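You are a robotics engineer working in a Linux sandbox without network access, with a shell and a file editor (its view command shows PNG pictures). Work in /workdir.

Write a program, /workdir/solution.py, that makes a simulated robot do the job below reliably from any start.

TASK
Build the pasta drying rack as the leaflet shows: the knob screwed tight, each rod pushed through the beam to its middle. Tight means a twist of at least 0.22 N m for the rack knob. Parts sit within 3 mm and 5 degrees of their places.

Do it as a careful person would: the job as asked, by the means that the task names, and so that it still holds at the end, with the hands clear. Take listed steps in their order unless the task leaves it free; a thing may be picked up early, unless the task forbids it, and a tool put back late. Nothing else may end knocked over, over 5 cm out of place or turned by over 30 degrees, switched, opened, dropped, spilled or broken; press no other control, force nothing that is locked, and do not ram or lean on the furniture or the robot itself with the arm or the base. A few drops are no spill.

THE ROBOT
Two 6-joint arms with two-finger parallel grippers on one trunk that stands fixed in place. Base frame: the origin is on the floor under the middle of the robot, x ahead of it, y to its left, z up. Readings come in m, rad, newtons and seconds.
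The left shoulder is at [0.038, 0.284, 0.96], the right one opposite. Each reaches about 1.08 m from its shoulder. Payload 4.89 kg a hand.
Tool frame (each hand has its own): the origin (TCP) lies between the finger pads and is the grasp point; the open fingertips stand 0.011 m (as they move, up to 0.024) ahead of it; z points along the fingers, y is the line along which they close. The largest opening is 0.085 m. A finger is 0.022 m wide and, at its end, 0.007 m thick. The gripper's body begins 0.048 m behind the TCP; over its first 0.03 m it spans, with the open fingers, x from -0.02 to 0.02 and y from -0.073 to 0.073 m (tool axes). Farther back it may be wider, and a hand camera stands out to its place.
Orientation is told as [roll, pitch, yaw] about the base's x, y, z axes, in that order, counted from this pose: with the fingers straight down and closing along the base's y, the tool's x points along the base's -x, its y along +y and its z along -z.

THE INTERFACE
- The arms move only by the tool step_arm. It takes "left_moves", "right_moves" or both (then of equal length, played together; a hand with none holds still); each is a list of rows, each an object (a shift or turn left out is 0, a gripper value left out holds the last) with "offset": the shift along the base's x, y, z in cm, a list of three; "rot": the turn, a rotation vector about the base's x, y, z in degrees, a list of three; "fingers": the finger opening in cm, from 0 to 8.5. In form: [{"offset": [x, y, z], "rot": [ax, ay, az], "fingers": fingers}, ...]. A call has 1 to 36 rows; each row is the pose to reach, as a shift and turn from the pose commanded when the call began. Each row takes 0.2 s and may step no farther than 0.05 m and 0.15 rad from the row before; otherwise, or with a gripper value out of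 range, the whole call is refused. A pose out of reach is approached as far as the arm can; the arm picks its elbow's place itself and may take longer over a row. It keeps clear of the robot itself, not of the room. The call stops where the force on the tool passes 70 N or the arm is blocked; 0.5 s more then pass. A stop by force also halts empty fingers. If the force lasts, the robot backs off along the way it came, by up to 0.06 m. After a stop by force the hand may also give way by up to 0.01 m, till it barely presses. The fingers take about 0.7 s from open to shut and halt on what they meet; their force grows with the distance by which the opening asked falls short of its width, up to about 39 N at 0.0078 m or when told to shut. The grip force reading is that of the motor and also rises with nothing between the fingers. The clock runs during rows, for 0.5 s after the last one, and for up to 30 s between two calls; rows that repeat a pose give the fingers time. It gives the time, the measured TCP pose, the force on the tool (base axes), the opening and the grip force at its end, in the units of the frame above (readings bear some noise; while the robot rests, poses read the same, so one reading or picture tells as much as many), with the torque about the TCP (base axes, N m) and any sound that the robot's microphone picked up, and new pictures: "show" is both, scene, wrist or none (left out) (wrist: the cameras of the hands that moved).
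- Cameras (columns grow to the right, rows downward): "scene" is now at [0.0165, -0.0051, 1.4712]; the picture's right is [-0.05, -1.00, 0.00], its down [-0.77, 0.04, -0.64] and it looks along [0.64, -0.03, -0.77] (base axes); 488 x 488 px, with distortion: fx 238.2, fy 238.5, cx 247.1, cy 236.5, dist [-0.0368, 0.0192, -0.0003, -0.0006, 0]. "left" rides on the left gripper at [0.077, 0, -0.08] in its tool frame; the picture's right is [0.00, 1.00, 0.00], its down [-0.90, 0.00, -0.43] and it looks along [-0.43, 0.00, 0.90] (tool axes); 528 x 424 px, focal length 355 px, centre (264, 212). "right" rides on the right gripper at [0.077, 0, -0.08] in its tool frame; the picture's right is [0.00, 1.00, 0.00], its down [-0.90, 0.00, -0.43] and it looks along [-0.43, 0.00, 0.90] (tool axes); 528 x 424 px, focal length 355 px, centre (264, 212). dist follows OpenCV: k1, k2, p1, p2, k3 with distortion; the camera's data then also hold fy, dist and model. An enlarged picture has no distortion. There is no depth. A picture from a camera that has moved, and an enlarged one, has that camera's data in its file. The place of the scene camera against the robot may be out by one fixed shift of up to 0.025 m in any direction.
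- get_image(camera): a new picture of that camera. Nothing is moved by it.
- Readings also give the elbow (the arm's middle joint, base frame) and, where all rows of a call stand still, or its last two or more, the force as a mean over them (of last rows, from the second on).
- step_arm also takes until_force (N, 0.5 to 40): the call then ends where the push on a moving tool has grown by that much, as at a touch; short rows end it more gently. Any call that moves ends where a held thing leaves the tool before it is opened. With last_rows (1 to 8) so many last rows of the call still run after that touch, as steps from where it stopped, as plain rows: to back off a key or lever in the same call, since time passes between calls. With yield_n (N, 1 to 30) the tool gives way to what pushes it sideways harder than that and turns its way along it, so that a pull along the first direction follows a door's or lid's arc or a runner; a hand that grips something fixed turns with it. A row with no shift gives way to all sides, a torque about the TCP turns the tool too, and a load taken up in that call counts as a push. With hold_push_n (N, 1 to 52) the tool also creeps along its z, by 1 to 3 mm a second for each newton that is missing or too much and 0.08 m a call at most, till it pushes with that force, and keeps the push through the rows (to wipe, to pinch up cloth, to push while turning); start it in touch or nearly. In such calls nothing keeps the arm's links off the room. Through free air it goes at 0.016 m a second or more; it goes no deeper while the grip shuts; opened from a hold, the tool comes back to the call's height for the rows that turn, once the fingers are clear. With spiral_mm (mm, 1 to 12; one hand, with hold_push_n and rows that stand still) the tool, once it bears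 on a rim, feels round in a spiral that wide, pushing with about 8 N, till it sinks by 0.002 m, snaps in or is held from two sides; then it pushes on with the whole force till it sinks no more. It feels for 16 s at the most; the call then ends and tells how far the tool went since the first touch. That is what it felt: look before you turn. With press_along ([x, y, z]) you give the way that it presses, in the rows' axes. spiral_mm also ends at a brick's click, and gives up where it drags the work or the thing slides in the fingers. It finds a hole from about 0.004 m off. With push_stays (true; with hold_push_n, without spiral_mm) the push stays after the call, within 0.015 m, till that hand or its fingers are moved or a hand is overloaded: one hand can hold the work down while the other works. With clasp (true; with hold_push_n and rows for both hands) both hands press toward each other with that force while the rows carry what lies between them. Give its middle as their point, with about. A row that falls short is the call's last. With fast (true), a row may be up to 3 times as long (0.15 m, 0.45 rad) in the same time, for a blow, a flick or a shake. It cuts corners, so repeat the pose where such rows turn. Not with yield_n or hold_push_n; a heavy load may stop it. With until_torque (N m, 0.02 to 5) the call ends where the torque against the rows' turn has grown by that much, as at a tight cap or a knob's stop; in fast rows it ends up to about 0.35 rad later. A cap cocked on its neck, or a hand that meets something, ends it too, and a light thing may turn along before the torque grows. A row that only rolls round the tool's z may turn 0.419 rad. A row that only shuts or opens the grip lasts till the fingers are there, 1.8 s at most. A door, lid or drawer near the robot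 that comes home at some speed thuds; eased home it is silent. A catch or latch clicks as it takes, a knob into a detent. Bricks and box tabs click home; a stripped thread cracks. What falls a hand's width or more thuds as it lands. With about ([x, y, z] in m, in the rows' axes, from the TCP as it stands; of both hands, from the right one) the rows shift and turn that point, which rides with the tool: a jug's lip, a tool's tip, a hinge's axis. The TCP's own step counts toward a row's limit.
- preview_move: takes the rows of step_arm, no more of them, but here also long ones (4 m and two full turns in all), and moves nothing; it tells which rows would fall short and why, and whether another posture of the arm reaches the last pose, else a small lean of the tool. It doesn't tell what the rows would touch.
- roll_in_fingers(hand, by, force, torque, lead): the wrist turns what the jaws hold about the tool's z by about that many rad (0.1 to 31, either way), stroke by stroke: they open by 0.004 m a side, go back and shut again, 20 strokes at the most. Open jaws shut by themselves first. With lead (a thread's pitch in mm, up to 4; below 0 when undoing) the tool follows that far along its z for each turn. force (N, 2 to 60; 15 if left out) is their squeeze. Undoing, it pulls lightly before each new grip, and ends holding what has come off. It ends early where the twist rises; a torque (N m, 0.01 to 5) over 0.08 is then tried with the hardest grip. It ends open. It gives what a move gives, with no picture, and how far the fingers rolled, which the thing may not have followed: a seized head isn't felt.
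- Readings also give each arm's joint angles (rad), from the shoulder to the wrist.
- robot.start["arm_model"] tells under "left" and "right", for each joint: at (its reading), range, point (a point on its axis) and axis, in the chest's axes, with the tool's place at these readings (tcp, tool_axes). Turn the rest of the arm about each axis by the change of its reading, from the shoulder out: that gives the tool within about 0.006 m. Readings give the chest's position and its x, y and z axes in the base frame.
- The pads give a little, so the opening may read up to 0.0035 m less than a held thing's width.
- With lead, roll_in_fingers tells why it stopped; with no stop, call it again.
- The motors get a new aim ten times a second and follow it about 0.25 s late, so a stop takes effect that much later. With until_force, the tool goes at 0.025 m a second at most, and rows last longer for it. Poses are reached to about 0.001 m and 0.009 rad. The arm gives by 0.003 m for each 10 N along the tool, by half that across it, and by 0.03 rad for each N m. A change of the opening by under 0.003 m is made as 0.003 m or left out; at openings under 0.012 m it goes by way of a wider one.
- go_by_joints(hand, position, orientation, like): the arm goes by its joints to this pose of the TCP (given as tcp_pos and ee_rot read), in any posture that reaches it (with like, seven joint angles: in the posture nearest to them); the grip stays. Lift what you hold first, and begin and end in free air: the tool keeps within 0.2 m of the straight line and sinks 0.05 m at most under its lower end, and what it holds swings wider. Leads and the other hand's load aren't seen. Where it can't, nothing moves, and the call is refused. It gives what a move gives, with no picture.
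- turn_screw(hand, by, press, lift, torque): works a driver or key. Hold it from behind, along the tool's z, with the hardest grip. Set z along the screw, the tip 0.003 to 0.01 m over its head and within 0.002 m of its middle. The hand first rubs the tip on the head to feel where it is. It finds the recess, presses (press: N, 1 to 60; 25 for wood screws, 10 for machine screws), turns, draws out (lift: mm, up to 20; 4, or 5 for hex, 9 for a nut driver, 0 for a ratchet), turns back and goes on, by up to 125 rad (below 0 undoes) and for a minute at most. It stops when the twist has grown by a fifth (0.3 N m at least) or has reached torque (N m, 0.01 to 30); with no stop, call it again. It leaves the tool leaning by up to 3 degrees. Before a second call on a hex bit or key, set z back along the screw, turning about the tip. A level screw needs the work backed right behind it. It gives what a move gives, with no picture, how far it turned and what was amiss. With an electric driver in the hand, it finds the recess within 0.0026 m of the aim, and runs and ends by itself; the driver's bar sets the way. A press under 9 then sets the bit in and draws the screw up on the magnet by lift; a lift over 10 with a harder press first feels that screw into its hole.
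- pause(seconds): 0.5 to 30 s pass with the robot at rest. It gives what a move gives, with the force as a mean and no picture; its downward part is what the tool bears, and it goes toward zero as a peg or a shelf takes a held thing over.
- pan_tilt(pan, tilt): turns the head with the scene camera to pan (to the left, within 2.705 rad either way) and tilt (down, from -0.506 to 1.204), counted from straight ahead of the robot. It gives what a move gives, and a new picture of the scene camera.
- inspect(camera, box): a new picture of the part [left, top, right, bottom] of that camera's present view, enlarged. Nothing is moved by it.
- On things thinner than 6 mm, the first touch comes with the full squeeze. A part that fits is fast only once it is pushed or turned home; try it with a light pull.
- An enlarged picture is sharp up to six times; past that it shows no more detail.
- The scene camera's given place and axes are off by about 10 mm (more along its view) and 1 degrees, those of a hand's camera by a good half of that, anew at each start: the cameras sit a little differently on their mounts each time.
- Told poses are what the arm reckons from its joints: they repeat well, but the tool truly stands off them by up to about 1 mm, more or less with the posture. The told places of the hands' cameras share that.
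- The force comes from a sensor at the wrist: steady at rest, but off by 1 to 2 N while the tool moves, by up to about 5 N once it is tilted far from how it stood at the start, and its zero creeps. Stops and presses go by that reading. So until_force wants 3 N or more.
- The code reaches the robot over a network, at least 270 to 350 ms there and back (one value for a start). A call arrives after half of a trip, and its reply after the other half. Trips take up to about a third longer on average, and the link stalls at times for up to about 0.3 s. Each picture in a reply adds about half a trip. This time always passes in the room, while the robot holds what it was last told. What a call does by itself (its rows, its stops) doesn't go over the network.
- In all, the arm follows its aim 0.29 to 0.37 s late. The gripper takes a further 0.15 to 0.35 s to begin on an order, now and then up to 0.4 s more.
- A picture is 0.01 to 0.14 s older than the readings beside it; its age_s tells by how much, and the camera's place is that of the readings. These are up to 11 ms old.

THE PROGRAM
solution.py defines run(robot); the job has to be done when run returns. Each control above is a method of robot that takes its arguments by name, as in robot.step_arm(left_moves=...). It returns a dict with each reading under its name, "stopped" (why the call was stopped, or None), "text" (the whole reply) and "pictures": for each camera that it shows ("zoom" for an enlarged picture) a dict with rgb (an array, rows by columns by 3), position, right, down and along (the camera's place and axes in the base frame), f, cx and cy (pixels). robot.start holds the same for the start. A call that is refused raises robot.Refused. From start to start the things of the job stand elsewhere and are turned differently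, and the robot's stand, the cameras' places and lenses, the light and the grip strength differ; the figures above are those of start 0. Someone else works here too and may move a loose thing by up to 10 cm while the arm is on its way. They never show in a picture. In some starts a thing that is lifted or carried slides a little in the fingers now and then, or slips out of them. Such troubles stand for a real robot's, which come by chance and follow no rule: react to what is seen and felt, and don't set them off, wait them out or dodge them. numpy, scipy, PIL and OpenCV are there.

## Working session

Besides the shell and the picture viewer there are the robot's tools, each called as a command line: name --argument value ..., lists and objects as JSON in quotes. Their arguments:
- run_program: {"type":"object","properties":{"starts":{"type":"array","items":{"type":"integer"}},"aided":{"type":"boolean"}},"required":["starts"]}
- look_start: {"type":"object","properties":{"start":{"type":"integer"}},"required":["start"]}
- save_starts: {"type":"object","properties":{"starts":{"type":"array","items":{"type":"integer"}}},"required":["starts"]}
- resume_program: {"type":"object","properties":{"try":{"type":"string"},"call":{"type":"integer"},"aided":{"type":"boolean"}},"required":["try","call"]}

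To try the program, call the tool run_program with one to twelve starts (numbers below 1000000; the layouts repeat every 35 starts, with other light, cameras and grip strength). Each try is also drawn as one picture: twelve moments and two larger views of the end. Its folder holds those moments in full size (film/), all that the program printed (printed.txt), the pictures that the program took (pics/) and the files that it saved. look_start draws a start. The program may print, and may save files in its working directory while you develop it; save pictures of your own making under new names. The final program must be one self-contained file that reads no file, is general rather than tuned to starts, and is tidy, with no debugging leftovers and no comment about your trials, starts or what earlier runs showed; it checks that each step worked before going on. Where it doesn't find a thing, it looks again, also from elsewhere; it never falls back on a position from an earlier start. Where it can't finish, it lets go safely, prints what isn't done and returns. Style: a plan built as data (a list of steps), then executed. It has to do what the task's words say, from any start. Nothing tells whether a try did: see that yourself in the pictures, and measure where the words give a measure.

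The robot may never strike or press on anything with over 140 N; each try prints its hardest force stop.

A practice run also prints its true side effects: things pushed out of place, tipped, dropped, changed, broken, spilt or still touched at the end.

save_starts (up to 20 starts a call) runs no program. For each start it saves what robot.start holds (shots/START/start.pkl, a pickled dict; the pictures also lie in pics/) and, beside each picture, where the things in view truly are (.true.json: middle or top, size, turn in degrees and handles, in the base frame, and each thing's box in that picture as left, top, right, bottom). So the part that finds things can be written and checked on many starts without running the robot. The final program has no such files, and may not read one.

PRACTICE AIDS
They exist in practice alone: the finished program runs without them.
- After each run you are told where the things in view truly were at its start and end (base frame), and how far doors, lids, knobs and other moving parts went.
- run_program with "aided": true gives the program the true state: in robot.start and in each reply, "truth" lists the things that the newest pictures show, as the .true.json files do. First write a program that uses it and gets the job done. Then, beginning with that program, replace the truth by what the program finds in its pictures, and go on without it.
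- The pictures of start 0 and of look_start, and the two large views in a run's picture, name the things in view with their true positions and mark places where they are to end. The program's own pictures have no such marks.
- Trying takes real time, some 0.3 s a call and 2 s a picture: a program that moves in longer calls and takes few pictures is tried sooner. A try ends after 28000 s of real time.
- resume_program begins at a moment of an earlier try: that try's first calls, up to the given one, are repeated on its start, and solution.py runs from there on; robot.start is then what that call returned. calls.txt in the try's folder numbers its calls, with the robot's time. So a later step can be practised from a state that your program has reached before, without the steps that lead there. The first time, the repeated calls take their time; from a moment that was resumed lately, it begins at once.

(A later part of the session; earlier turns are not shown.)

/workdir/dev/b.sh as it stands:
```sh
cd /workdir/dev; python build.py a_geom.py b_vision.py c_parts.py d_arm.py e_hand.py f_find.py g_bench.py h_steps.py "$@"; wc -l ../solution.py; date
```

```bash
cd /workdir && cat dev/h_steps.py dev/x_log.py
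```

```text
# ---------------------------------------------------------------- handling

def locate(bench, hand, thing, rise=0.0005):
    """Measures a loose thing from close by."""
    view = hand.look(thing.blocks(0.01)).behind(bench.blocks(thing))
    tilt = 0.5 if thing.kind is ROD else 0
    fitted = track(thing.kind.outline, [view], thing.pose, (0.005, 0.005, rise, 0, tilt, 2 if thing.kind.period else 0), 0.005,
                   lattice((0.012, 0.002), (0.012, 0.002), None, None, None, (4, 1) if thing.kind.period else None))
    if min(fitted.support, fitted.weakest + 0.2) < PLAUSIBLE:
        raise Trouble(f"the {thing.kind.name} isn't where it lay")
    thing.pose = fitted.pose


def close_on(hand, kind, place, grasp):
    """Lowers the fingers round a part and shuts them."""
    tool = place @ grasp.tool
    hand.way_out = tool @ shift(z=-LIFT)
    hand.glide(tool @ shift(z=-0.035), opening=grasp.opening)
    if hand.straight(tool, rest=2, until_force=6):
        if gap(hand.tool, tool)[0] > 0.004:
            raise Trouble(f"the fingers met something on their way to the {kind.name}")
        hand.glide(hand.target @ shift(z=-0.001))
    hand.set_fingers(0)
    if abs(hand.opening - kind.width) > 0.003:
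        hand.set_fingers(grasp.opening)
        raise Trouble(f"the fingers missed the {kind.name}")
    miss = (inv(tool) @ hand.tool)[:3, 3]
    hand.held, hand.grip, hand.home = kind, shift(-miss[0], 0, -miss[2]) @ inv(grasp.tool), place


def take(bench, pick):
    """Looks at a thing and picks it up, unless it lies too far off for the grasp that was planned."""
    thing, planned = pick.thing, pick.thing.pose
    hand = bench.go(pick.side, planned @ pick.spin @ pick.grasp.tool @ shift(z=-HOVER), OPEN)
    locate(bench, hand, thing, 0.002 if thing.kind is ROD else 0.0005)
    distance, angle = gap(planned, thing.pose)
    if distance > 0.008 or angle > 4:
        return False
    close_on(hand, thing.kind, thing.pose @ pick.spin, pick.grasp)
    bench.loose.remove(thing)
    hand.way_out = shift(z=LIFT) @ hand.target
    hand.glide(hand.way_out, 0.012)
    return True


def put(bench, side, place, opening):
    """Sets the held thing down."""
    def tool(height):
        return shift(z=height) @ place @ inv(hand.grip)

    hand = bench.hands[side]
    bench.go(side, tool(0.05))
    hand.regard()
    hand.way_out = tool(0.05)
    if not hand.straight(tool(0.008), until_force=6):
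        hand.straight(tool(-0.006), 0.002, until_force=4)
    bench.loose.append(Thing(hand.held, place))
    if (hand.tool @ hand.grip)[2, 3] > place[2, 3] + 0.005:
        raise Trouble(f"something lies where the {hand.held.name} is to go")
    hand.let_go(opening)


def carry(bench, pick):
    if take(bench, pick):
        put(bench, pick.side, pick.goal, pick.grasp.opening)


def rehouse(bench, things):
    pick = next(filter(None, (plan_rehouse(bench, thing) for thing in things)), None)
    if not pick:
        raise Trouble(f"neither hand can move the {things[0].kind.name}")
    carry(bench, pick)


def fetch(bench, seat):
    """Takes a part for this seat. Returns the grasp, or None if it first had to be moved or seen anew."""
    if not grasps_into(bench, seat, bench.rack):
        raise Trouble("the rack stands out of reach")
    pick = plan_fetch(bench, seat)
    if not pick:
        return rehouse(bench, bench.lying(seat.kind))
    return pick.grasp if take(bench, pick) else None


def regard(hand, *views):
    if not hand.regard(*views):
        raise Trouble(f"the {hand.held.name} isn't to be seen in the fingers")


def sight(bench, hand, over, outline, guess):
    """Measures something on top of the rack from both sides of a pose of the tool."""
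    views = []
    for side in (1, -1):
        hand.glide(over @ shift(y=side * SIDE_STEP), rest=3)
        view = hand.look(placed(bench.rack, [upright_block(0.025, 0.025, -0.015, 0.065)]))
        views.append(view.behind(hand.load(view.tool, 0.001)))
    fitted = track(outline, views, guess, (0.003, 0.003, 0.003, 0.2, 0.2, 1), 0.003, lattice(*[(0.012, 0.0015)] * 3))
    if fitted.support < PLAUSIBLE:
        raise Trouble("the top of the rack doesn't look as it should")
    return fitted.pose


def aim_at_socket(bench, hand, over):
    hand.glide(over, rest=3)
    view = hand.look()
    regard(hand, view)
    fitted = track(BASE.outline, [view.behind(hand.load(view.tool, 0.001))], bench.place(BASE_SEAT),
                   (0.003, 0.003, 0.002, 0.2, 0.2, 1), 0.003, lattice((0.012, 0.002), (0.012, 0.002)))
    if fitted.support < PLAUSIBLE:
        raise Trouble("the base isn't where it stood")
    bench.rack = fitted.pose @ inv(BASE_SEAT.pose)


def aim_at_stud(bench, hand, over):
    bench.rack = sight(bench, hand, over, rack_outline(bench.built), bench.rack)
    hand.glide(over, rest=2)
    regard(hand)


def lower(bench, seat):
    """Brings the held part over its seat and lowers it till it is home; where it catches, it aims anew."""
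    def tool(height, aside=(0, 0)):
        return bench.rack @ shift(*aside, height) @ seat.pose @ inv(hand.grip)

    def height():
        return (inv(bench.rack) @ hand.tool @ hand.grip - seat.pose)[2, 3]

    hand, over = bench.hands[seat.side], seat.entry + seat.hover
    bench.go(seat.side, tool(over + 0.03) if seat is POST_SEAT else tool(over) @ shift(0, SIDE_STEP, -0.005))
    regard(hand)
    for aside in 0.001 * np.array([(0, 0), (0, 0), (1, 0), (-1, 0), (0, 1), (0, -1)]):
        (aim_at_socket if seat is POST_SEAT else aim_at_stud)(bench, hand, tool(over))
        hand.way_out = tool(over)
        hand.settle(tool(seat.entry + 0.003, aside), hand.grip[:3, 3])
        hand.straight(tool(-0.005, aside), 0.003, until_force=5)
        if seat.rest + 0.0015 < height() < seat.entry - 0.01:
            hand.straight(tool(-0.008, aside), 0.002, until_force=12)
        if seat is BEAM_SEAT:
            hand.regard()
        if height() < seat.rest + 0.002:
            return
        hand.glide(tool(over), 0.005)
    raise Trouble(f"the {seat.kind.name} doesn't go home")


def run_down(hand):
    """Screws the knob down till the twist rises, and draws the fingers back."""
    hand.held = None
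    for _ in range(4):
        if hand.call("roll_in_fingers", hand=hand.side, by=25, lead=1.0, force=15, torque=0.08)["stopped"]:
            break
    hand.aim = hand.told
    hand.let_go(0.055)


TIGHT = 0.33   # N m; half as much again as is asked for
STEADYING_PUSH = 15   # N; keeps the rack from turning on the table


def wring(hand):
    """Turns the gripped knob in small steps till the twist says that it is tight."""
    def step(degrees, push=STEADYING_PUSH):
        hand.call("step_arm", **{f"{hand.side}_moves": [{"rot": [0, 0, -degrees]}] * 3}, hold_push_n=push)
        return float(hand.read("torque")[2])

    zero = (step(0) + step(0)) / 2
    twists, turned = [0.0, 0.0], 0.0
    while np.mean(twists[-2:]) < TIGHT and turned < 75:
        degrees = float(np.clip((TIGHT - max(twists)) / 0.03, 1.5, 8))
        turned += degrees
        twists.append(step(degrees) - zero)
    step(-1.5, 1)
    hand.aim = hand.told
    return np.mean(twists[-2:]) >= TIGHT


def find_beam(bench, view, freedom=(0.005, 0.005, 0.002, 0.5, 0.5, 2), reach=0.005):
    view = view.behind([b for seat in bench.built[3:] for b in seat.blocks(bench.rack, 0.001)])
    moves = lattice(*[(4 * spread, 0.002) if spread else None for spread in freedom[:2]], None, None, None, (3 * freedom[5], 1.5))
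    fitted = track(BEAM.outline, [view], bench.place(BEAM_SEAT), freedom, reach, moves)
    if fitted.support < PLAUSIBLE:
        raise Trouble("the beam isn't where it was")
    bench.rack = fitted.pose @ inv(BEAM_SEAT.pose)


def thread(bench, seat):
    """Aims the held rod at its hole and pushes it through to its middle."""
    def tool(along, up=0.0):
        return bench.place(seat) @ shift(along, 0, up) @ inv(hand.grip)

    hand, touch = bench.hands[seat.side], -ROD_HALF - BEAM_SIDE
    for _ in range(4):
        bench.go(seat.side, tool(*ROD_WAY[0]))
        above = hand.look()
        regard(hand, above)
        find_beam(bench, above.behind(hand.load(above.tool, 0.001)))
        hand.glide(tool(*ROD_WAY[1]))
        hand.way_out = tool(ROD_WAY[2][0])
        hand.glide(tool(*ROD_WAY[2]))
        hand.glide(tool(*ROD_WAY[3]), rest=2)
        near = hand.look(placed(bench.place(seat), [block((-0.04, -0.015, -0.015), (0, 0.015, 0.015))]))
        if hand.regard(above, near):
            find_beam(bench, near.behind(hand.load(near.tool, 0.0005)), (0.002, 0, 0.002, 0, 0, 0), 0.002)
            hand.glide(tool(touch - 0.01))
            hand.settle(tool(touch - 0.004), apply(hand.grip, ROD_HALF * X))
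            free = hand.steady_force()
            if not hand.straight(tool(touch + 0.006), 0.003, until_force=3) and norm(hand.steady_force() - free) < 0.8:
                hand.straight(tool(0), 0.004, rest=2, until_force=4)
                if gap(hand.tool, tool(0))[0] < 0.008:
                    return
        hand.glide(hand.way_out, 0.008)
    raise Trouble("the rod doesn't go into its hole")


def rod_offsets(bench, seats, lookout):
    """How far each of these rods stands off its middle."""
    view = bench.go("right", lookout @ TO_BUILD[ROD][0].tool, OPEN).look()
    find_beam(bench, view)
    offsets = []
    for seat in seats:
        fitted = track(ROD.outline, [view.behind(bench.blocks(seat))], bench.place(seat), (0.01, 0.0003, 0.0003, 0, 0.3, 0.5),
                       0.003, lattice((0.06, 0.002)))
        if fitted.support < PLAUSIBLE:
            bench.built.remove(seat)
            raise Trouble("a rod isn't in its hole")
        offsets.append((inv(bench.place(seat)) @ fitted.pose)[0, 3])
    return offsets


def centre(bench, seat, offset):
    """Slides a rod in its hole by what it is off its middle."""
    grasp, place = TO_BUILD[ROD][0], bench.place(seat) @ shift(x=min(offset, 0))
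    hand = bench.go(seat.side, place @ grasp.tool @ shift(z=-HOVER), grasp.opening)
    close_on(hand, ROD, place, grasp)
    hand.held = None
    hand.straight(place @ shift(x=-offset) @ inv(hand.grip), 0.002, rest=2, until_force=4)
    hand.let_go(grasp.opening)


# ---------------------------------------------------------------- the steps
# Each returns True once it has found its work done; else it is called again.

CLUTTER = 0.05   # the height of loose things, for as long as their places aren't known
LOOKOUTS = [[("right", (0.76, -0.33, 1.14), 0, 0), ("left", (0.76, 0.33, 1.14), 0, 0), ("left", (0.72, 0.03, 1.14), 0, 0)],
            [("left", (0.6, 0.3, 1.14), -20, 0), ("left", (0.85, 0.35, 1.1), -40, -10),
             ("right", (0.6, -0.25, 1.14), 20, 0), ("right", (0.85, -0.2, 1.12), 40, -10)]]
OFF_MIDDLE = 0.0015


def free_hands(bench):
    """Draws back from close work and lays down what is still held."""
    for side, hand in bench.hands.items():
        way_out, hand.way_out = hand.way_out, None
        if hand.held:
            hand.set_fingers(0)
            hand.check_load()
        if way_out is not None:
            hand.straight(way_out, 0.008)
        if hand.held:
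            place, hand.home = hand.home, None
            grasp = Grasp(inv(hand.grip), min(OPEN, hand.held.width + 0.014), 0)
            if place is None:
                spots, costs = free_spots(bench, hand.held, None, hand.tool[:3, 3])
                place = plan_put(hand, grasp, spots, costs, bench.surroundings(None, bench.built))[1]
            if place is None:
                raise Trouble(f"there is no place to lay the {hand.held.name} down")
            put(bench, side, place, grasp.opening)
    return True


def calibrate(bench, side):
    y = np.sign(PARKS[side][1, 3])
    places = [hand_pose((0.7, 0.5 * y, 0.9), 0, 20), hand_pose((0.65, 0.25 * y, 0.9), 0, 20), hand_pose((0.45, 0.4 * y, 1.0), 0, 20)]
    if not any(bench.go(side, tool, unknown=CLUTTER).calibrate() for tool in places):
        raise Trouble(f"the {side} camera doesn't make out its fingers")
    return True


def survey(bench):
    if POST_SEAT not in bench.built:
        bench.built = []
    views = []
    for lookouts in LOOKOUTS:
        views += [bench.go(side, hand_pose(*view), OPEN, CLUTTER).look() for side, *view in lookouts]
        missing = bench.take_stock(views)
        if not missing:
            return True
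    raise Trouble(f"not to be found: {', '.join(missing)}")


def gauge(bench):
    (base,) = bench.lying(BASE)
    pick = cheapest(plan_take(bench, side, base, grasp, bench.surroundings(base, [])) for side in PARKS for grasp in TO_CARRY[BASE])
    if not pick:
        raise Trouble("neither hand reaches the base")
    locate(bench, bench.go(pick.side, base.pose @ pick.spin @ pick.grasp.tool @ shift(z=-HOVER), OPEN), base, 0.005)
    change, bench.top = base.pose[2, 3] - bench.top, base.pose[2, 3]
    for thing in bench.loose:
        if thing is not base:
            thing.pose = shift(z=change) @ thing.pose
    return True


def choose_site(bench):
    """Where the left hand reaches the top of the rack and the right one its holes: where the base is, if that will do."""
    def workable(site):
        return all(grasps_into(bench, seat, site @ inv(BASE_SEAT.pose)) for seat in SEATS[1:])

    if bench.built:
        return True
    (base,) = bench.lying(BASE)
    grid = lattice((0.09, 0.015), (0.15, 0.015), None, None, None, (30, 10))
    costs = norm(grid[:, :3, 3], axis=1) / 0.05 + np.abs(grid[:, 1, 0]) * 3
    sites = shift(0.76, 0.06, bench.top) @ grid[np.argsort(costs)] @ turn(Z, -45)
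    footprints = carried(sites, fill(BASE.blocks, 0.03))
    fixed = [b for thing in bench.lying(REST) + bench.lying(ROD) for b in thing.blocks()]
    sites = sites[(bench.inside(footprints) > 0) & (clearance(footprints, fixed) > 0.03)]
    here = [site for site in base.pose @ spins(BASE)[0] if abs(wrap(heading(site[:, 0]) + 45)) < 35 and workable(site)]
    site = next(iter(here), None) if here else next((s for s in sites if workable(shift(x=0.01) @ s) and workable(s)), None)
    if site is None:
        raise Trouble("there is no site for the rack within reach")
    bench.rack = site @ inv(BASE_SEAT.pose)
    return True


def on_site(bench):
    return bench.built or gap(bench.rack_on(bench.lying(BASE)[0].pose), bench.rack)[0] < 0.008


def clear_site(bench):
    in_the_way = [thing for thing in bench.loose if thing.kind not in (BASE, REST)
                  and clearance(fill(thing.blocks()), BASE_SEAT.blocks(bench.rack)) < 0.02]
    if on_site(bench) or not in_the_way:
        return True
    rehouse(bench, in_the_way)
    return False


def place_base(bench):
    if bench.built:
        return True
    if not on_site(bench):
        (base,) = bench.lying(BASE)
        pick = plan_carry(bench, base, bench.place(BASE_SEAT) @ spins(BASE)[0], np.zeros(4))
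        if not pick:
            spots, costs = free_spots(bench, BASE, base, bench.rack[:3, 3])
            pick = plan_carry(bench, base, spots, costs) if len(spots) else None
        if not pick:
            raise Trouble("neither hand can move the base")
        carry(bench, pick)
        locate(bench, bench.hands[pick.side], bench.lying(BASE)[0])
        return False
    (base,) = bench.lying(BASE)
    bench.loose.remove(base)
    bench.rack, bench.built = bench.rack_on(base.pose), [BASE_SEAT]
    return True


def lay_out(bench):
    """Lays the parts for the post and its top where the left hand can take them beside the growing rack."""
    awkward = [thing for seat in before(ROD_SEATS[0]) if seat not in bench.built and not plan_fetch(bench, seat)
               for thing in bench.lying(seat.kind)]
    pick = next(filter(None, (plan_rehouse(bench, thing) for thing in awkward)), None)
    if pick:
        carry(bench, pick)
    return not pick


def mount(bench, seat):
    grasp, hand = fetch(bench, seat), bench.hands[seat.side]
    if not grasp:
        return False
    lower(bench, seat)
    bench.built.append(seat)
    if seat is not KNOB_SEAT:
        hand.let_go(grasp.opening + 0.008)
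    elif gap(hand.tool, bench.place(seat) @ grasp.tool)[1] < 2:
        run_down(hand)
    else:
        hand.let_go(grasp.opening)
    return True


def tighten(bench, seat):
    grasp = TO_BUILD[KNOB][0]
    over = shift(z=0.035) @ bench.place(seat) @ grasp.tool
    hand = bench.go(seat.side, over @ shift(y=SIDE_STEP), OPEN)
    knob = pose(sight(bench, hand, over, KNOB.outline, bench.place(seat))[:3, 3], bench.place(seat)[:3, :3])
    hand.glide(over)
    close_on(hand, KNOB, knob, grasp)
    if knob[2, 3] > bench.place(seat)[2, 3] + 0.0025:
        run_down(hand)
        return False
    hand.held = None
    tight = wring(hand)
    hand.let_go(grasp.opening)
    return tight


def push_rod(bench, seat):
    if seat not in bench.built:
        grasp = fetch(bench, seat)
        if not grasp:
            return False
        thread(bench, seat)
        bench.built.append(seat)
        bench.hands[seat.side].let_go(grasp.opening)
    (offset,) = rod_offsets(bench, [seat], bench.place(seat) @ shift(ROD_WAY[0][0], 0, ROD_WAY[0][1]))
    if abs(offset) > OFF_MIDDLE:
        centre(bench, seat, offset)
    return abs(offset) <= OFF_MIDDLE


def check_rods(bench):
    doubtful = [seat for seat in ROD_SEATS if seat not in bench.built]
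    if not doubtful:
        offsets = rod_offsets(bench, ROD_SEATS, bench.rack @ turn(Z, 90) @ shift(-0.06, 0, 0.16))
        doubtful = [seat for seat, offset in zip(ROD_SEATS, offsets) if abs(offset) > OFF_MIDDLE + 0.0005]
    return all([push_rod(bench, seat) for seat in doubtful])


def park(bench):
    for side in PARKS:
        bench.park(side)
    return True


# ---------------------------------------------------------------- the plan

Step = namedtuple("Step", "title action arguments renewed", defaults=((), False))   # renewed: done anew after any trouble

PLAN = [
    Step("free the hands", free_hands, renewed=True),
    Step("find how the left camera sits", calibrate, ["left"]),
    Step("find how the right camera sits", calibrate, ["right"]),
    Step("find the parts", survey, renewed=True),
    Step("measure the table's height", gauge),
    Step("choose a site for the rack", choose_site, renewed=True),
    Step("clear the site", clear_site, renewed=True),
    Step("set the base on the site", place_base, renewed=True),
    Step("lay the parts ready", lay_out, renewed=True),
    Step("stand the post in the socket", mount, [POST_SEAT]),
    Step("lay the beam on the post", mount, [BEAM_SEAT]),
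    Step("put the spacer ring on the stud", mount, [SPACER_SEAT]),
    Step("screw the knob on", mount, [KNOB_SEAT]),
    Step("tighten the knob", tighten, [KNOB_SEAT]),
    *[Step(f"push the {which} {pair} rod to its middle", push_rod, [seat])
      for (pair, which), seat in zip(product(("inner", "middle", "outer"), ("first", "second")), ROD_SEATS)],
    Step("check all rods", check_rods),
    Step("take the hands away", park),
]
ROUNDS, PATIENCE = 8, 12   # calls of one step; troubles in all


def attempt(robot, bench, step):
    try:
        if any(step.action(bench, *step.arguments) for _ in range(ROUNDS)):
            return True
        print(f"{step.title}: it doesn't come right")
    except (Trouble, robot.Refused) as trouble:
        print(f"{step.title}: {trouble}")
    return False


def run(robot):
    bench, todo, troubles = Bench(robot), list(PLAN), 0
    while todo and troubles < PATIENCE:
        if attempt(robot, bench, todo[0]):
            todo.pop(0)
        else:
            troubles += 1
            todo = [step for step in PLAN if step in todo or step.renewed]
    if not todo:
        print("The rack is built.")
        return
    for step in (PLAN[0], PLAN[-1]):
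        any(attempt(robot, bench, step) for _ in range(3))
    print("Not done:", "; ".join(step.title for step in todo if not step.renewed))


# ---- dev harness
import pickle, time, os
np.set_printoptions(precision=4, suppress=True, linewidth=200)
DEV = dict(calls=0, pics=0, truth={}, rods=[], bench=None)
def log(*a):
    with open('log.txt', 'a') as f: _print(f"[{DEV['calls']}]", *a, file=f)
def P6(T):
    return 'mm %s deg %s' % (np.round(T[:3, 3] * 1000, 1), np.round(np.degrees(rotvec(T)), 1))
_print = print
def print(*a):
    _print(f"[{DEV['calls']}]", *a); log('PRINT', *a)
_call = Hand.call
def call(self, control, **kw):
    r = _call(self, control, **kw)
    DEV['calls'] += 1
    if control not in ('get_image', 'inspect'):
        opts = ' '.join(f"{k[:11]}={len(v) if 'moves' in k else v}" for k, v in kw.items())
        extra = [l for l in r['text'].split('\n') if not l.startswith(('left_', 'right_', 'clock', 'chest', 'head', 'truth', 'left joints', 'right joints', 'stopped'))]
        log('   ', control, opts, 't', r.get('clock'), 'at', self.read('tcp_pos'), 'F', self.read('mean force') if control == 'pause' else self.read('wrist_force'), 'M', self.read('torque'), 'o', self.read('opening'), self.read('grip_force'), (r['stopped'] or '')[:110], *extra)
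    for t in r.get('truth') or []:
        now = (np.array(t['centre']), t['yaw'], t['tilt'])
        olds = DEV['truth'].setdefault(t['name'], [])
        if not any(norm(o[0] - now[0]) < 0.0015 and abs(wrap(o[1] - now[1])) < 3 and abs(o[2] - now[2]) < 2 for o in olds):
            log('TRUE', t['name'], t['centre'], t['yaw'], t['tilt'])
            DEV['truth'][t['name']] = (olds if t['name'] == 'drying rod' else []) + [now]
    DEV['last'] = r.get('truth')
    return r
Hand.call = call
def draw(view, outline, frame, img, col, scale):
    for p in visible_outline(view, outline, frame)[1]:
        cv2.circle(img, tuple(int(k) for k in np.round(((p + 0.5) * scale - 0.5) * 8)), 6, col, -1, cv2.LINE_AA, 3)
_track = track
def track(outline, views, guess, freedom, reach, moves, carriers=None):
    import sys
    f = _track(outline, views, guess, freedom, reach, moves, carriers)
    v = views[-1]; c = carriers[-1] if carriers else np.eye(4)
    img = cv2.resize(v.rgb.clip(0, 255).astype(np.uint8), None, fx=1.5, fy=1.5, interpolation=cv2.INTER_CUBIC)
    draw(v, outline, c @ guess, img, (0, 255, 255), 1.5); draw(v, outline, c @ f.pose, img, (255, 0, 255), 1.5)
    DEV['pics'] += 1
    who = sys._getframe(1)
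    what = who.f_locals['self'].held.name if who.f_code.co_name == 'regard' else outline.__name__[:-8]
    name = f"f{DEV['calls']:03d}_{DEV['pics']:03d}_{who.f_code.co_name}_{what[:6].strip()}"
    cv2.imwrite(name + '.jpg', img[..., ::-1])
    log('  fit', name, 'S %.2f W %.2f' % (f.support, f.weakest), f.count, 'moved', P6(inv(guess) @ f.pose), '' if carriers else 'at %s %.1f' % (np.round(f.pose[:3, 3], 4), heading(f.pose[:, 0])))
    return f
_look = Hand.look
def look(self, points=None):
    v = _look(self, points)
    b = DEV['bench']
    pickle.dump(dict(png=cv2.imencode('.png', v.rgb.astype(np.uint8))[1], f=v.f, cx=v.centre[0] + 0.5, cy=v.centre[1] + 0.5, camera=v.camera, tool=v.tool, opening=self.opening,
                     side=self.side, grip=self.grip, held=self.held and self.held.name, truth=DEV['last'], rack=b.rack, top=b.top, built=[SEATS.index(s) for s in b.built],
                     loose=[(t.kind.name, t.pose) for t in b.loose]), open(f"v{DEV['calls']:03d}.pkl", 'wb'))
    return v
Hand.look = look
_find_mount = find_mount
def find_mount(shots):
    m, s = _find_mount(shots); log('mount S %.2f' % s, P6(inv(NOMINAL_MOUNT) @ m)); return m, s
_attempt = attempt
def attempt(robot, bench, step):
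    DEV['bench'] = bench
    log('STEP', step.title, 't', bench.hands['left'].readings['clock'])
    return _attempt(robot, bench, step)
_stock = Bench.take_stock
def take_stock(self, views):
    m = _stock(self, views)
    log('stock', 'top %.4f' % self.top, 'missing', m, *['%s %s %d;' % (t.kind.name, np.round(t.pose[:3, 3], 3), heading(t.pose[:, 0])) for t in self.loose]); return m
Bench.take_stock = take_stock
_take = take
def take(bench, pick):
    log('take', pick.thing.kind.name, pick.side, 'cost %.1f' % pick.cost, 'opening', pick.grasp.opening, 'spin', P6(pick.spin), 'goal', pick.goal is not None and P6(pick.goal))
    return _take(bench, pick)
_let_go = Hand.let_go
def let_go(self, opening):
    b = DEV['bench']
    if self.held and b.built and b.built[-1].kind is self.held: log('let go', self.held.name, P6(inv(b.place(b.built[-1])) @ self.tool @ self.grip))
    return _let_go(self, opening)
Hand.let_go = let_go
```

```bash
cd /workdir && sh dev/b.sh x_log.py
```

```text
1779 ../solution.py
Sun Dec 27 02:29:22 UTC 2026
```

run_program --starts '[0,1,7,10]' --aided true

```text
start 0: the program ran to its end; ended at 1026 s after 421 calls; force stops 0; side effects: none; picture: runs/018_start0/film.png
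truly, at the start (base frame, m): pasta rack base middle [0.76, -0.092, 0.758], turned -21.0 degrees; rack post middle [0.839, 0.074, 0.752], turned -92.0 degrees; rack beam middle [0.704, 0.268, 0.755], turned 105.0 degrees; spacer ring middle [0.847, 0.205, 0.744], turned -158.0 degrees; drying rod middle [0.841, -0.351, 0.757], turned -25.0 degrees; drying rod middle [0.878, -0.368, 0.757], turned -25.0 degrees; drying rod middle [0.914, -0.385, 0.757], turned -25.0 degrees; drying rod middle [0.95, -0.402, 0.757], turned -25.0 degrees; drying rod middle [0.986, -0.419, 0.757], turned -25.0 degrees; drying rod middle [1.022, -0.436, 0.757], turned -25.0 degrees; rack knob middle [0.796, 0.165, 0.753], turned -165.0 degrees
truly, at the end (base frame, m): pasta rack base middle [0.764, 0.065, 0.758], turned -46.0 degrees; rack post middle [0.764, 0.065, 0.884], turned -137.0 degrees; rack beam middle [0.764, 0.065, 0.99], turned 133.0 degrees; drying rod middle [0.791, 0.035, 0.991], turned -49.0 degrees; drying rod middle [0.736, 0.094, 0.991], turned -48.0 degrees; drying rod middle [0.818, 0.007, 0.991], turned -47.0 degrees; drying rod middle [0.71, 0.123, 0.991], turned -47.0 degrees; drying rod middle [0.845, -0.023, 0.991], turned -47.0 degrees; drying rod middle [0.683, 0.153, 0.991], turned 133.0 degrees; rack knob middle [0.764, 0.065, 1.027], turned 173.0 degrees
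[134] put the spacer ring on the stud: the fingers missed the spacer ring
[421] The rack is built.

start 1: the program ran to its end; ended at 392 s after 173 calls; force stops 0; side effects: none; picture: runs/018_start1/film.png
truly, at the start (base frame, m): pasta rack base middle [0.904, -0.128, 0.758], turned 7.0 degrees; rack post middle [0.878, 0.055, 0.752], turned -88.0 degrees; rack beam middle [0.844, 0.122, 0.755], turned -5.0 degrees; spacer ring middle [0.763, 0.228, 0.744], turned -43.0 degrees; drying rod middle [0.808, -0.446, 0.757], turned 23.0 degrees; drying rod middle [0.845, -0.431, 0.757], turned 23.0 degrees; drying rod middle [0.882, -0.415, 0.757], turned 23.0 degrees; drying rod middle [0.919, -0.4, 0.757], turned 23.0 degrees; drying rod middle [0.956, -0.384, 0.757], turned 23.0 degrees; drying rod middle [0.993, -0.368, 0.757], turned 23.0 degrees; rack knob middle [0.862, 0.244, 0.753], turned -83.0 degrees; rod rest middle [0.901, -0.407, 0.748], turned -67.0 degrees
truly, at the end (base frame, m): pasta rack base middle [0.806, 0.105, 0.758], turned 35.0 degrees; rack post middle [0.806, 0.105, 0.884], turned -145.0 degrees; rack beam middle [0.806, 0.105, 0.99], turned -55.0 degrees; spacer ring middle [0.882, 0.356, 0.744], turned 3.0 degrees; drying rod middle [0.808, -0.446, 0.757], turned 23.0 degrees; drying rod middle [0.845, -0.431, 0.757], turned 23.0 degrees; drying rod middle [0.882, -0.415, 0.757], turned 23.0 degrees; drying rod middle [0.919, -0.4, 0.757], turned 23.0 degrees; drying rod middle [0.956, -0.384, 0.757], turned 23.0 degrees; drying rod middle [0.993, -0.368, 0.757], turned 23.0 degrees; rack knob middle [0.862, 0.421, 0.753], turned -83.0 degrees
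[76] clear the site: the spacer ring slipped out of the fingers
[149] put the spacer ring on the stud: the spacer ring isn't to be seen in the fingers
[154] free the hands: something lies where the spacer ring is to go
[160] free the hands: something lies where the spacer ring is to go
[162] free the hands: the left arm doesn't reach there
[163] free the hands: the left arm doesn't reach there
[164] free the hands: the left arm doesn't reach there
[165] free the hands: the left arm doesn't reach there
[166] free the hands: the left arm doesn't reach there
[167] free the hands: the left arm doesn't reach there
[168] free the hands: the left arm doesn't reach there
[169] free the hands: the left arm doesn't reach there
[170] free the hands: the left arm doesn't reach there
[171] free the hands: the left arm doesn't reach there
[172] free the hands: the left arm doesn't reach there
[173] Not done: put the spacer ring on the stud; screw the knob on; tighten the knob; push the first inner rod to its middle; push the second inner rod to its middle; push the first middle rod to its middle; push the second middle rod to its middle; push the first outer rod to its middle; push the second outer rod to its middle; check all rods; take the hands away

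start 7: the program ran to its end; ended at 723 s after 257 calls; force stops 0; side effects: none; picture: runs/018_start7/film.png
truly, at the start (base frame, m): pasta rack base middle [0.857, -0.112, 0.758], turned 65.0 degrees; rack post middle [0.967, 0.046, 0.752], turned -90.0 degrees; rack beam middle [1.027, 0.238, 0.755], turned 80.0 degrees; spacer ring middle [0.842, 0.264, 0.744], turned -118.0 degrees; drying rod middle [0.723, -0.416, 0.757], turned -1.0 degrees; drying rod middle [0.763, -0.416, 0.757], turned -1.0 degrees; drying rod middle [0.803, -0.417, 0.757], turned -1.0 degrees; drying rod middle [0.843, -0.417, 0.757], turned -1.0 degrees; drying rod middle [0.883, -0.418, 0.757], turned -1.0 degrees; drying rod middle [0.923, -0.418, 0.757], turned -1.0 degrees; rack knob middle [0.744, 0.151, 0.753], turned -148.0 degrees; rod rest middle [0.824, -0.417, 0.748], turned -91.0 degrees
truly, at the end (base frame, m): pasta rack base middle [0.806, 0.107, 0.758], turned 125.0 degrees; rack post middle [0.805, 0.107, 0.884], turned -146.0 degrees; rack beam middle [0.805, 0.107, 0.99], turned -56.0 degrees; drying rod middle [0.723, -0.416, 0.757], turned -1.0 degrees; drying rod middle [0.763, -0.416, 0.757], turned -1.0 degrees; drying rod middle [0.803, -0.417, 0.757], turned -1.0 degrees; drying rod middle [0.843, -0.417, 0.757], turned -1.0 degrees; drying rod middle [0.859, -0.603, 0.745], turned 91.0 degrees; drying rod middle [0.923, -0.418, 0.757], turned -1.0 degrees; rack knob middle [0.806, 0.107, 1.027], turned -179.0 degrees
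[90] stand the post in the socket: the post slipped out of the fingers
[232] push the first inner rod to its middle: the beam isn't where it was
[238] free the hands: something lies where the rod is to go
[244] free the hands: something lies where the rod is to go
[246] free the hands: the right arm doesn't reach there
[247] free the hands: the right arm doesn't reach there
[248] free the hands: the right arm doesn't reach there
[249] free the hands: the right arm doesn't reach there
[250] free the hands: the right arm doesn't reach there
[251] free the hands: the right arm doesn't reach there
[252] free the hands: the right arm doesn't reach there
[253] free the hands: the right arm doesn't reach there
[254] free the hands: the right arm doesn't reach there
[255] free the hands: the right arm doesn't reach there
[256] free the hands: the right arm doesn't reach there
[257] Not done: push the first inner rod to its middle; push the second inner rod to its middle; push the first middle rod to its middle; push the second middle rod to its middle; push the first outer rod to its middle; push the second outer rod to its middle; check all rods; take the hands away

start 10: the program ran to its end; ended at 1284 s after 545 calls; force stops 0; side effects: none; picture: runs/018_start10/film.png
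truly, at the start (base frame, m): pasta rack base middle [0.886, -0.005, 0.758], turned 52.0 degrees; rack post middle [0.896, 0.16, 0.752], turned -89.0 degrees; rack beam middle [0.827, 0.272, 0.755], turned -24.0 degrees; drying rod middle [0.746, -0.291, 0.757], turned -1.0 degrees; drying rod middle [0.786, -0.292, 0.757], turned -1.0 degrees; drying rod middle [0.826, -0.293, 0.757], turned -1.0 degrees; drying rod middle [0.866, -0.294, 0.757], turned -1.0 degrees; drying rod middle [0.906, -0.295, 0.757], turned -1.0 degrees; drying rod middle [0.946, -0.296, 0.757], turned -1.0 degrees; rack knob middle [0.807, 0.423, 0.753], turned 122.0 degrees; rod rest middle [0.847, -0.293, 0.748], turned -91.0 degrees
truly, at the end (base frame, m): pasta rack base middle [0.84, 0.138, 0.758], turned 25.0 degrees; rack post middle [0.84, 0.137, 0.884], turned -156.0 degrees; rack beam middle [0.839, 0.137, 0.99], turned -66.0 degrees; spacer ring middle [0.84, 0.138, 1.009], turned 13.0 degrees; drying rod middle [0.887, 0.027, 0.991], turned -66.0 degrees; drying rod middle [0.808, 0.211, 0.991], turned -66.0 degrees; drying rod middle [0.871, 0.064, 0.991], turned -66.0 degrees; drying rod middle [0.822, 0.173, 0.991], turned -66.0 degrees; drying rod middle [0.854, 0.1, 0.991], turned -66.0 degrees; drying rod middle [0.791, 0.247, 0.991], turned -66.0 degrees; rack knob middle [0.84, 0.137, 1.027], turned 51.0 degrees
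[59] set the base on the site: the base isn't where it lay
[313] push the second inner rod to its middle: the rod doesn't go into its hole
[545] The rack is built.
```

```bash
cd /workdir && grep -v '^\[[0-9]*\]     ' runs/018_start0/log.txt | cut -c1-200 | head -150
```

```text
[0] STEP free the hands t 0.0
[0] STEP find how the left camera sits t 0.0
[1] TRUE pasta rack base [0.76, -0.092, 0.758] -21.0 0
[1] TRUE rack post [0.839, 0.074, 0.752] -92.0 90
[1] TRUE rack beam [0.704, 0.268, 0.755] 105.0 0
[1] TRUE spacer ring [0.847, 0.205, 0.744] -158.0 0
[1] TRUE drying rod [0.841, -0.351, 0.757] -25.0 90
[1] TRUE drying rod [0.878, -0.368, 0.757] -25.0 90
[1] TRUE drying rod [0.914, -0.385, 0.757] -25.0 90
[1] TRUE drying rod [0.95, -0.402, 0.757] -25.0 90
[1] TRUE drying rod [0.986, -0.419, 0.757] -25.0 90
[1] TRUE drying rod [1.022, -0.436, 0.757] -25.0 90
[1] TRUE rack knob [0.796, 0.165, 0.753] -165.0 0
[10] mount S 0.99 mm [-3.   3.6 -2.5] deg [ 0.4 -0.2 -0.4]
[10] STEP find how the right camera sits t 19.0
[12] TRUE rod rest [0.932, -0.394, 0.748] -115.0 0
[20] mount S 1.00 mm [ 0.7 -1.8 -4.5] deg [-0.6 -0.1 -0.5]
[20] STEP find the parts t 40.4
[27] stock top 0.7386 missing [] base [ 0.759 -0.092  0.739] 69; rod rest [ 0.928 -0.395  0.739] 64; beam [0.702 0.269 0.739] 105; post [0.7   0.078 0.751] -1; rod [ 0.878 -0.371  0.756] 64; rod [ 0.9
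[27] STEP measure the table's height t 57.3
[28] TRUE leaflet [1.193, -0.003, 0.873] -96.0 0
[29]   fit f029_001_locate_base S 1.00 W 0.99 234 moved mm [ 0.8 -1.   0.9] deg [0.  0.  0.1] at [ 0.7603 -0.0914  0.7395] 69.5
[29] STEP choose a site for the rack t 64.8
[29] STEP clear the site t 64.8
[29] take beam left cost 1.1 opening 0.045 spin mm [0. 0. 0.] deg [  0.   0. 180.] goal mm [830.  300.  739.5] deg [0. 0. 0.]
[31]   fit f031_002_locate_beam S 1.00 W 1.00 182 moved mm [-0.8 -1.   0.6] deg [ 0.  0. -0.] at [0.7036 0.2686 0.7402] 105.0
[35] TRUE rack beam [0.704, 0.268, 0.815] 105.0 0
[36] TRUE rack beam [0.831, 0.299, 0.805] -180.0 0
[37]   fit f037_003_regard_beam S 1.00 W 1.00 90 moved mm [-0.2 -0.  -0.5] deg [ 0.  -0.2 -0.3] 
[38] TRUE rack beam [0.83, 0.299, 0.762] -180.0 0
[39] TRUE rack beam [0.83, 0.299, 0.755] -180.0 0
[41] take post left cost 4.3 opening 0.045 spin mm [0. 0. 0.] deg [0. 0. 0.] goal mm [973.5 389.6 751.5] deg [  0.   0. 165.]
[43]   fit f043_004_locate_post S 0.99 W 0.99 301 moved mm [ 1.4  1.5 -0.4] deg [ 0.   0.  -0.1] at [0.7011 0.0794 0.7512] -1.7
[47] TRUE rack post [0.839, 0.075, 0.812] -92.0 90
[48] TRUE rack post [0.877, 0.392, 0.871] 54.0 98
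[48] TRUE lid [1.29, 0.39, 0.866] -102.0 0
[48] TRUE stoneware jar [1.29, 0.39, 0.801] -102.0 0
[49] TRUE rack post [0.84, 0.426, 0.803] 75.0 90
[50]   fit f050_005_regard_post S 1.00 W 1.00 106 moved mm [-0.   0.  -0.5] deg [-0.   0.5 -0.2] 
[51] TRUE rack post [0.84, 0.425, 0.76] 75.0 90
[52] TRUE rack post [0.84, 0.425, 0.752] 75.0 90
[54] take knob left cost 1.8 opening 0.05 spin mm [0. 0. 0.] deg [  0.   0. -15.] goal mm [920.  210.  739.5] deg [0. 0. 0.]
[57]   fit f057_006_locate_knob S 0.98 W 0.96 100 moved mm [0.7 0.8 0.8] deg [0. 0. 0.] at [0.7956 0.1662 0.7403] 0.0
[61] TRUE rack knob [0.796, 0.165, 0.813] -165.0 0
[62] TRUE rack knob [0.92, 0.21, 0.802] -150.0 0
[63]   fit f063_007_regard_knob S 0.94 W 0.93 86 moved mm [-0.1 -0.  -0.2] deg [ 0.  -0.1  0. ] 
[64] TRUE rack knob [0.921, 0.209, 0.76] -150.0 0
[65] TRUE rack knob [0.921, 0.209, 0.754] -150.0 0
[67] STEP set the base on the site t 149.3
[67] take base left cost 0.2 opening 0.085 spin mm [0. 0. 0.] deg [ -0.  -0. -90.] goal mm [760.   60.  739.5] deg [  0.   0. -45.]
[69]   fit f069_008_locate_base S 1.00 W 0.99 236 moved mm [-0.   0.2  0.1] deg [ 0.  0. -0.] at [ 0.7601 -0.0914  0.7397] 69.5
[73] TRUE pasta rack base [0.76, -0.092, 0.817] -21.0 0
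[74] TRUE pasta rack base [0.76, 0.059, 0.808] -45.0 0
[75]   fit f075_009_regard_base S 0.94 W 0.92 135 moved mm [-0.6 -0.  -0.4] deg [ 0.  -0.3 -0.1] 
[76] TRUE pasta rack base [0.76, 0.059, 0.766] -45.0 0
[77] TRUE pasta rack base [0.76, 0.059, 0.758] -45.0 0
[80]   fit f080_010_locate_base S 0.99 W 0.99 234 moved mm [0.6 0.2 0.1] deg [0. 0. 0.] at [0.7605 0.0597 0.7396] -45.0
[80] STEP lay the parts ready t 173.2
[80] STEP stand the post in the socket t 173.2
[80] take post left cost 3.1 opening 0.045 spin mm [0. 0. 0.] deg [0. 0. 0.] goal False
[83]   fit f083_011_locate_post S 1.00 W 1.00 200 moved mm [-0.7  0.4 -0.8] deg [ 0.   0.  -0.2] at [0.974  0.389  0.7507] 164.8
[87] TRUE rack post [0.839, 0.425, 0.812] 75.0 90
[88] TRUE rack post [0.818, 0.163, 0.929] -95.0 30
[89] TRUE rack post [0.76, 0.062, 0.956] -135.0 0
[90]   fit f090_012_regard_post S 0.98 W 0.98 88 moved mm [ 0.9 -0.   0.7] deg [ 0.1 -0.1 -0.1] 
[91] TRUE rack post [0.76, 0.06, 0.929] -135.0 0
[92]   fit f092_013_regard_post S 1.00 W 1.00 86 moved mm [-0.9  0.1 -1.1] deg [ 0.  -0.4 -0.1] 
[92]   fit f092_014_aim_at_socket_base S 0.94 W 0.93 160 moved mm [-0.3 -0.1 -0.4] deg [-0.1 -0.  -0.1] at [0.7603 0.0599 0.7393] -45.1
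[93] TRUE rack post [0.76, 0.061, 0.917] -135.0 0
[97] TRUE rack post [0.76, 0.06, 0.912] -135.0 0
[98] TRUE rack post [0.76, 0.06, 0.926] -135.0 0
[100]   fit f100_015_regard_post S 1.00 W 1.00 86 moved mm [-0.2  0.  -0.2] deg [-0.   0.2  0. ] 
[100]   fit f100_016_aim_at_socket_base S 0.98 W 0.96 178 moved mm [-1.   0.2  0.1] deg [-0.   0.1  0. ] at [0.7597 0.0607 0.7394] -45.1
[101] TRUE rack post [0.76, 0.061, 0.917] -135.0 0
[104] TRUE rack post [0.76, 0.06, 0.885] -135.0 0
[104] let go post mm [ 0.2  0.2 -0.3] deg [ 0.1 -0.1  0.1]
[106] STEP lay the beam on the post t 228.4
[106] take beam left cost 0.0 opening 0.045 spin mm [0. 0. 0.] deg [0. 0. 0.] goal False
[108]   fit f108_017_locate_beam S 1.00 W 1.00 180 moved mm [0.2 0.4 0.5] deg [0.  0.  0.1] at [0.8302 0.3004 0.74  ] 0.1
[112] TRUE rack beam [0.83, 0.3, 0.815] -180.0 0
[113] TRUE rack beam [0.795, 0.096, 1.05] 135.0 1
[114]   fit f114_018_regard_beam S 0.99 W 0.98 90 moved mm [-0.1  0.  -0.5] deg [ 0.   0.2 -0.1] 
[115] TRUE rack beam [0.796, 0.095, 1.045] 135.0 0
[117] TRUE rack beam [0.725, 0.025, 1.045] 135.0 0
[118]   fit f118_019_sight_crown S 0.82 W 0.84 402 moved mm [-0.7  0.1  0.1] deg [-0.1  0.  -0.2] at [0.7596 0.0615 0.9805] -45.2
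[119] TRUE rack beam [0.76, 0.06, 1.045] 135.0 0
[120]   fit f120_020_regard_beam S 1.00 W 1.00 90 moved mm [ 0.1 -0.  -0.1] deg [ 0.   0.2 -0. ] 
[121] TRUE rack beam [0.76, 0.06, 1.04] 135.0 0
[125] TRUE rack beam [0.76, 0.06, 0.99] 135.0 0
[126]   fit f126_021_regard_beam S 0.93 W 0.61 90 moved mm [ 0.2 -0.   0.1] deg [-0.   0.1  0. ] 
[126] let go beam mm [-0.1  0.1  1.1] deg [0.1 0.1 0.1]
[128] STEP put the spacer ring on the stud t 270.5
[128] take spacer ring left cost 0.0 opening 0.04 spin mm [0. 0. 0.] deg [0. 0. 0.] goal False
[130]   fit f130_022_locate_spacer S 1.00 W 1.00 79 moved mm [ 0.8 -0.8  0.6] deg [0. 0. 0.] at [0.8474 0.2057 0.7402] 0.0
[132] TRUE spacer ring [0.797, 0.22, 0.744] -151.0 0
[134] PRINT put the spacer ring on the stud: the fingers missed the spacer ring
[134] STEP free the hands t 284.6
[135] STEP find the parts t 287.1
[143] stock top 0.7395 missing [] rod rest [ 0.927 -0.394  0.74 ] 64; rod [ 0.914 -0.387  0.757] 64; rod [ 0.877 -0.37   0.757] 64; rod [ 0.95  -0.405  0.757] 64; rod [ 0.986 -0.422  0.757] 64; rod [ 
[143] STEP choose a site for the rack t 308.6
[143] STEP clear the site t 308.6
[143] STEP set the base on the site t 308.6
[143] STEP lay the parts ready t 308.6
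[143] STEP put the spacer ring on the stud t 308.6
[143] take spacer ring left cost 0.7 opening 0.04 spin mm [0. 0. 0.] deg [  0.   0. -30.] goal False
[145]   fit f145_023_locate_spacer S 0.99 W 0.98 85 moved mm [1.3 0.6 0.7] deg [0. 0. 0.] at [0.7969 0.2213 0.7402] 0.0
[149] TRUE spacer ring [0.797, 0.22, 0.804] -151.0 0
[150] TRUE spacer ring [0.772, 0.109, 1.046] -136.0 0
[151]   fit f151_024_regard_spacer S 0.79 W 0.79 74 moved mm [ 0.1 -0.  -0.9] deg [-0.  -0.1  0. ] 
[152] TRUE spacer ring [0.773, 0.109, 1.041] -136.0 1
[154] TRUE spacer ring [0.747, 0.012, 1.041] -136.0 0
[155]   fit f155_025_sight_crown S 0.96 W 0.89 356 moved mm [-0.1 -0.1  0.9] deg [0.2 0.  0.1] at [0.7595 0.0615 0.9814] -45.2
[156] TRUE spacer ring [0.76, 0.061, 1.041] -136.0 1
[157]   fit f157_026_regard_spacer S 0.70 W 0.69 74 moved mm [-0. -0. -0.] deg [-0.   0.1  0. ] 
[158] TRUE spacer ring [0.76, 0.061, 1.03] -136.0 1
[159] TRUE spacer ring [0.76, 0.06, 1.01] -136.0 0
[159] let go spacer ring mm [ 0.3 -0.2  0.9] deg [0.2 0.2 0. ]
[161] STEP screw the knob on t 345.6
[161] take knob left cost 0.3 opening 0.05 spin mm [0. 0. 0.] deg [0. 0. 0.] goal False
[163]   fit f163_027_locate_knob S 0.96 W 0.96 99 moved mm [0.8 0.7 1. ] deg [0. 0. 0.] at [0.921  0.2098 0.7405] 0.0
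[167] TRUE rack knob [0.921, 0.208, 0.813] -149.0 0
[168] TRUE rack knob [0.772, 0.108, 1.056] -165.0 0
[169]   fit f169_028_regard_knob S 0.90 W 0.88 86 moved mm [ 0.   0.  -0.3] deg [0.1 0.2 0. ] 
[170] TRUE rack knob [0.773, 0.108, 1.051] -165.0 0
[172] TRUE rack knob [0.746, 0.012, 1.051] -165.0 0
[173]   fit f173_029_sight_crown S 0.81 W 0.83 320 moved mm [-0.   0.   1.1] deg [-0.1  0.   0.3] at [0.7595 0.0615 0.9825] -44.8
[174] TRUE rack knob [0.759, 0.061, 1.051] -165.0 0
[175]   fit f175_030_regard_knob S 0.90 W 0.88 86 moved mm [-0. -0.  0.] deg [-0.   0.1 -0. ] 
[176] TRUE rack knob [0.759, 0.061, 1.04] -164.0 0
[177] TRUE rack post [0.759, 0.061, 0.884] -135.0 0
[177] TRUE rack knob [0.759, 0.061, 1.033] -164.0 0
[178] TRUE rack knob [0.759, 0.06, 1.03] -132.0 0
[179] TRUE rack knob [0.76, 0.06, 1.028] 49.0 0
[180] TRUE rack knob [0.759, 0.06, 1.027] -164.0 0
[182] STEP tighten the knob t 552.3
[187]   fit f187_031_sight_knob S 0.95 W 0.94 236 moved mm [-0.3 -0.4  0.3] deg [-0.1  0.1  0. ] at [0.7592 0.0612 1.0148] -14.8
[194] TRUE rack knob [0.759, 0.06, 1.027] -172.0 0
[195] TRUE rack knob [0.76, 0.06, 1.027] -177.0 0
[196] TRUE rack knob [0.76, 0.06, 1.027] -180.0 0
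[197] TRUE rack knob [0.76, 0.06, 1.027] 177.0 0
[200] TRUE rack knob [0.759, 0.06, 1.027] 174.0 0
[203] STEP push the first inner rod to its middle t 586.6
[203] take rod right cost 1.4 opening 0.028 spin mm [0. 0. 0.] deg [0. 0. 0.] goal False
[206]   fit f206_032_locate_rod S 0.98 W 0.97 198 moved mm [ 0.6 -0.5  0.1] deg [ 0.   0.1 -0.1] at [ 0.8416 -0.3525  0.7566] 64.6
[210] TRUE drying rod [0.841, -0.351, 0.817] -26.0 90
[211] TRUE drying rod [0.76, 0.006, 1.103] -46.0 90
[212]   fit f212_033_regard_rod S 0.93 W 0.91 179 moved mm [-0.5  0.  -0.3] deg [0.  0.2 0. ] 
[212]   fit f212_034_find_beam_beam S 0.99 W 0.99 388 moved mm [ 2.2 -1.8 -1.5] deg [ 0.3 -0.2 -1.2] at [0.7598 0.0587 0.975 ] -46.0
[213] TRUE drying rod [0.672, -0.079, 1.051] -43.0 90
[214] TRUE drying rod [0.672, -0.08, 0.982] -43.0 90
```

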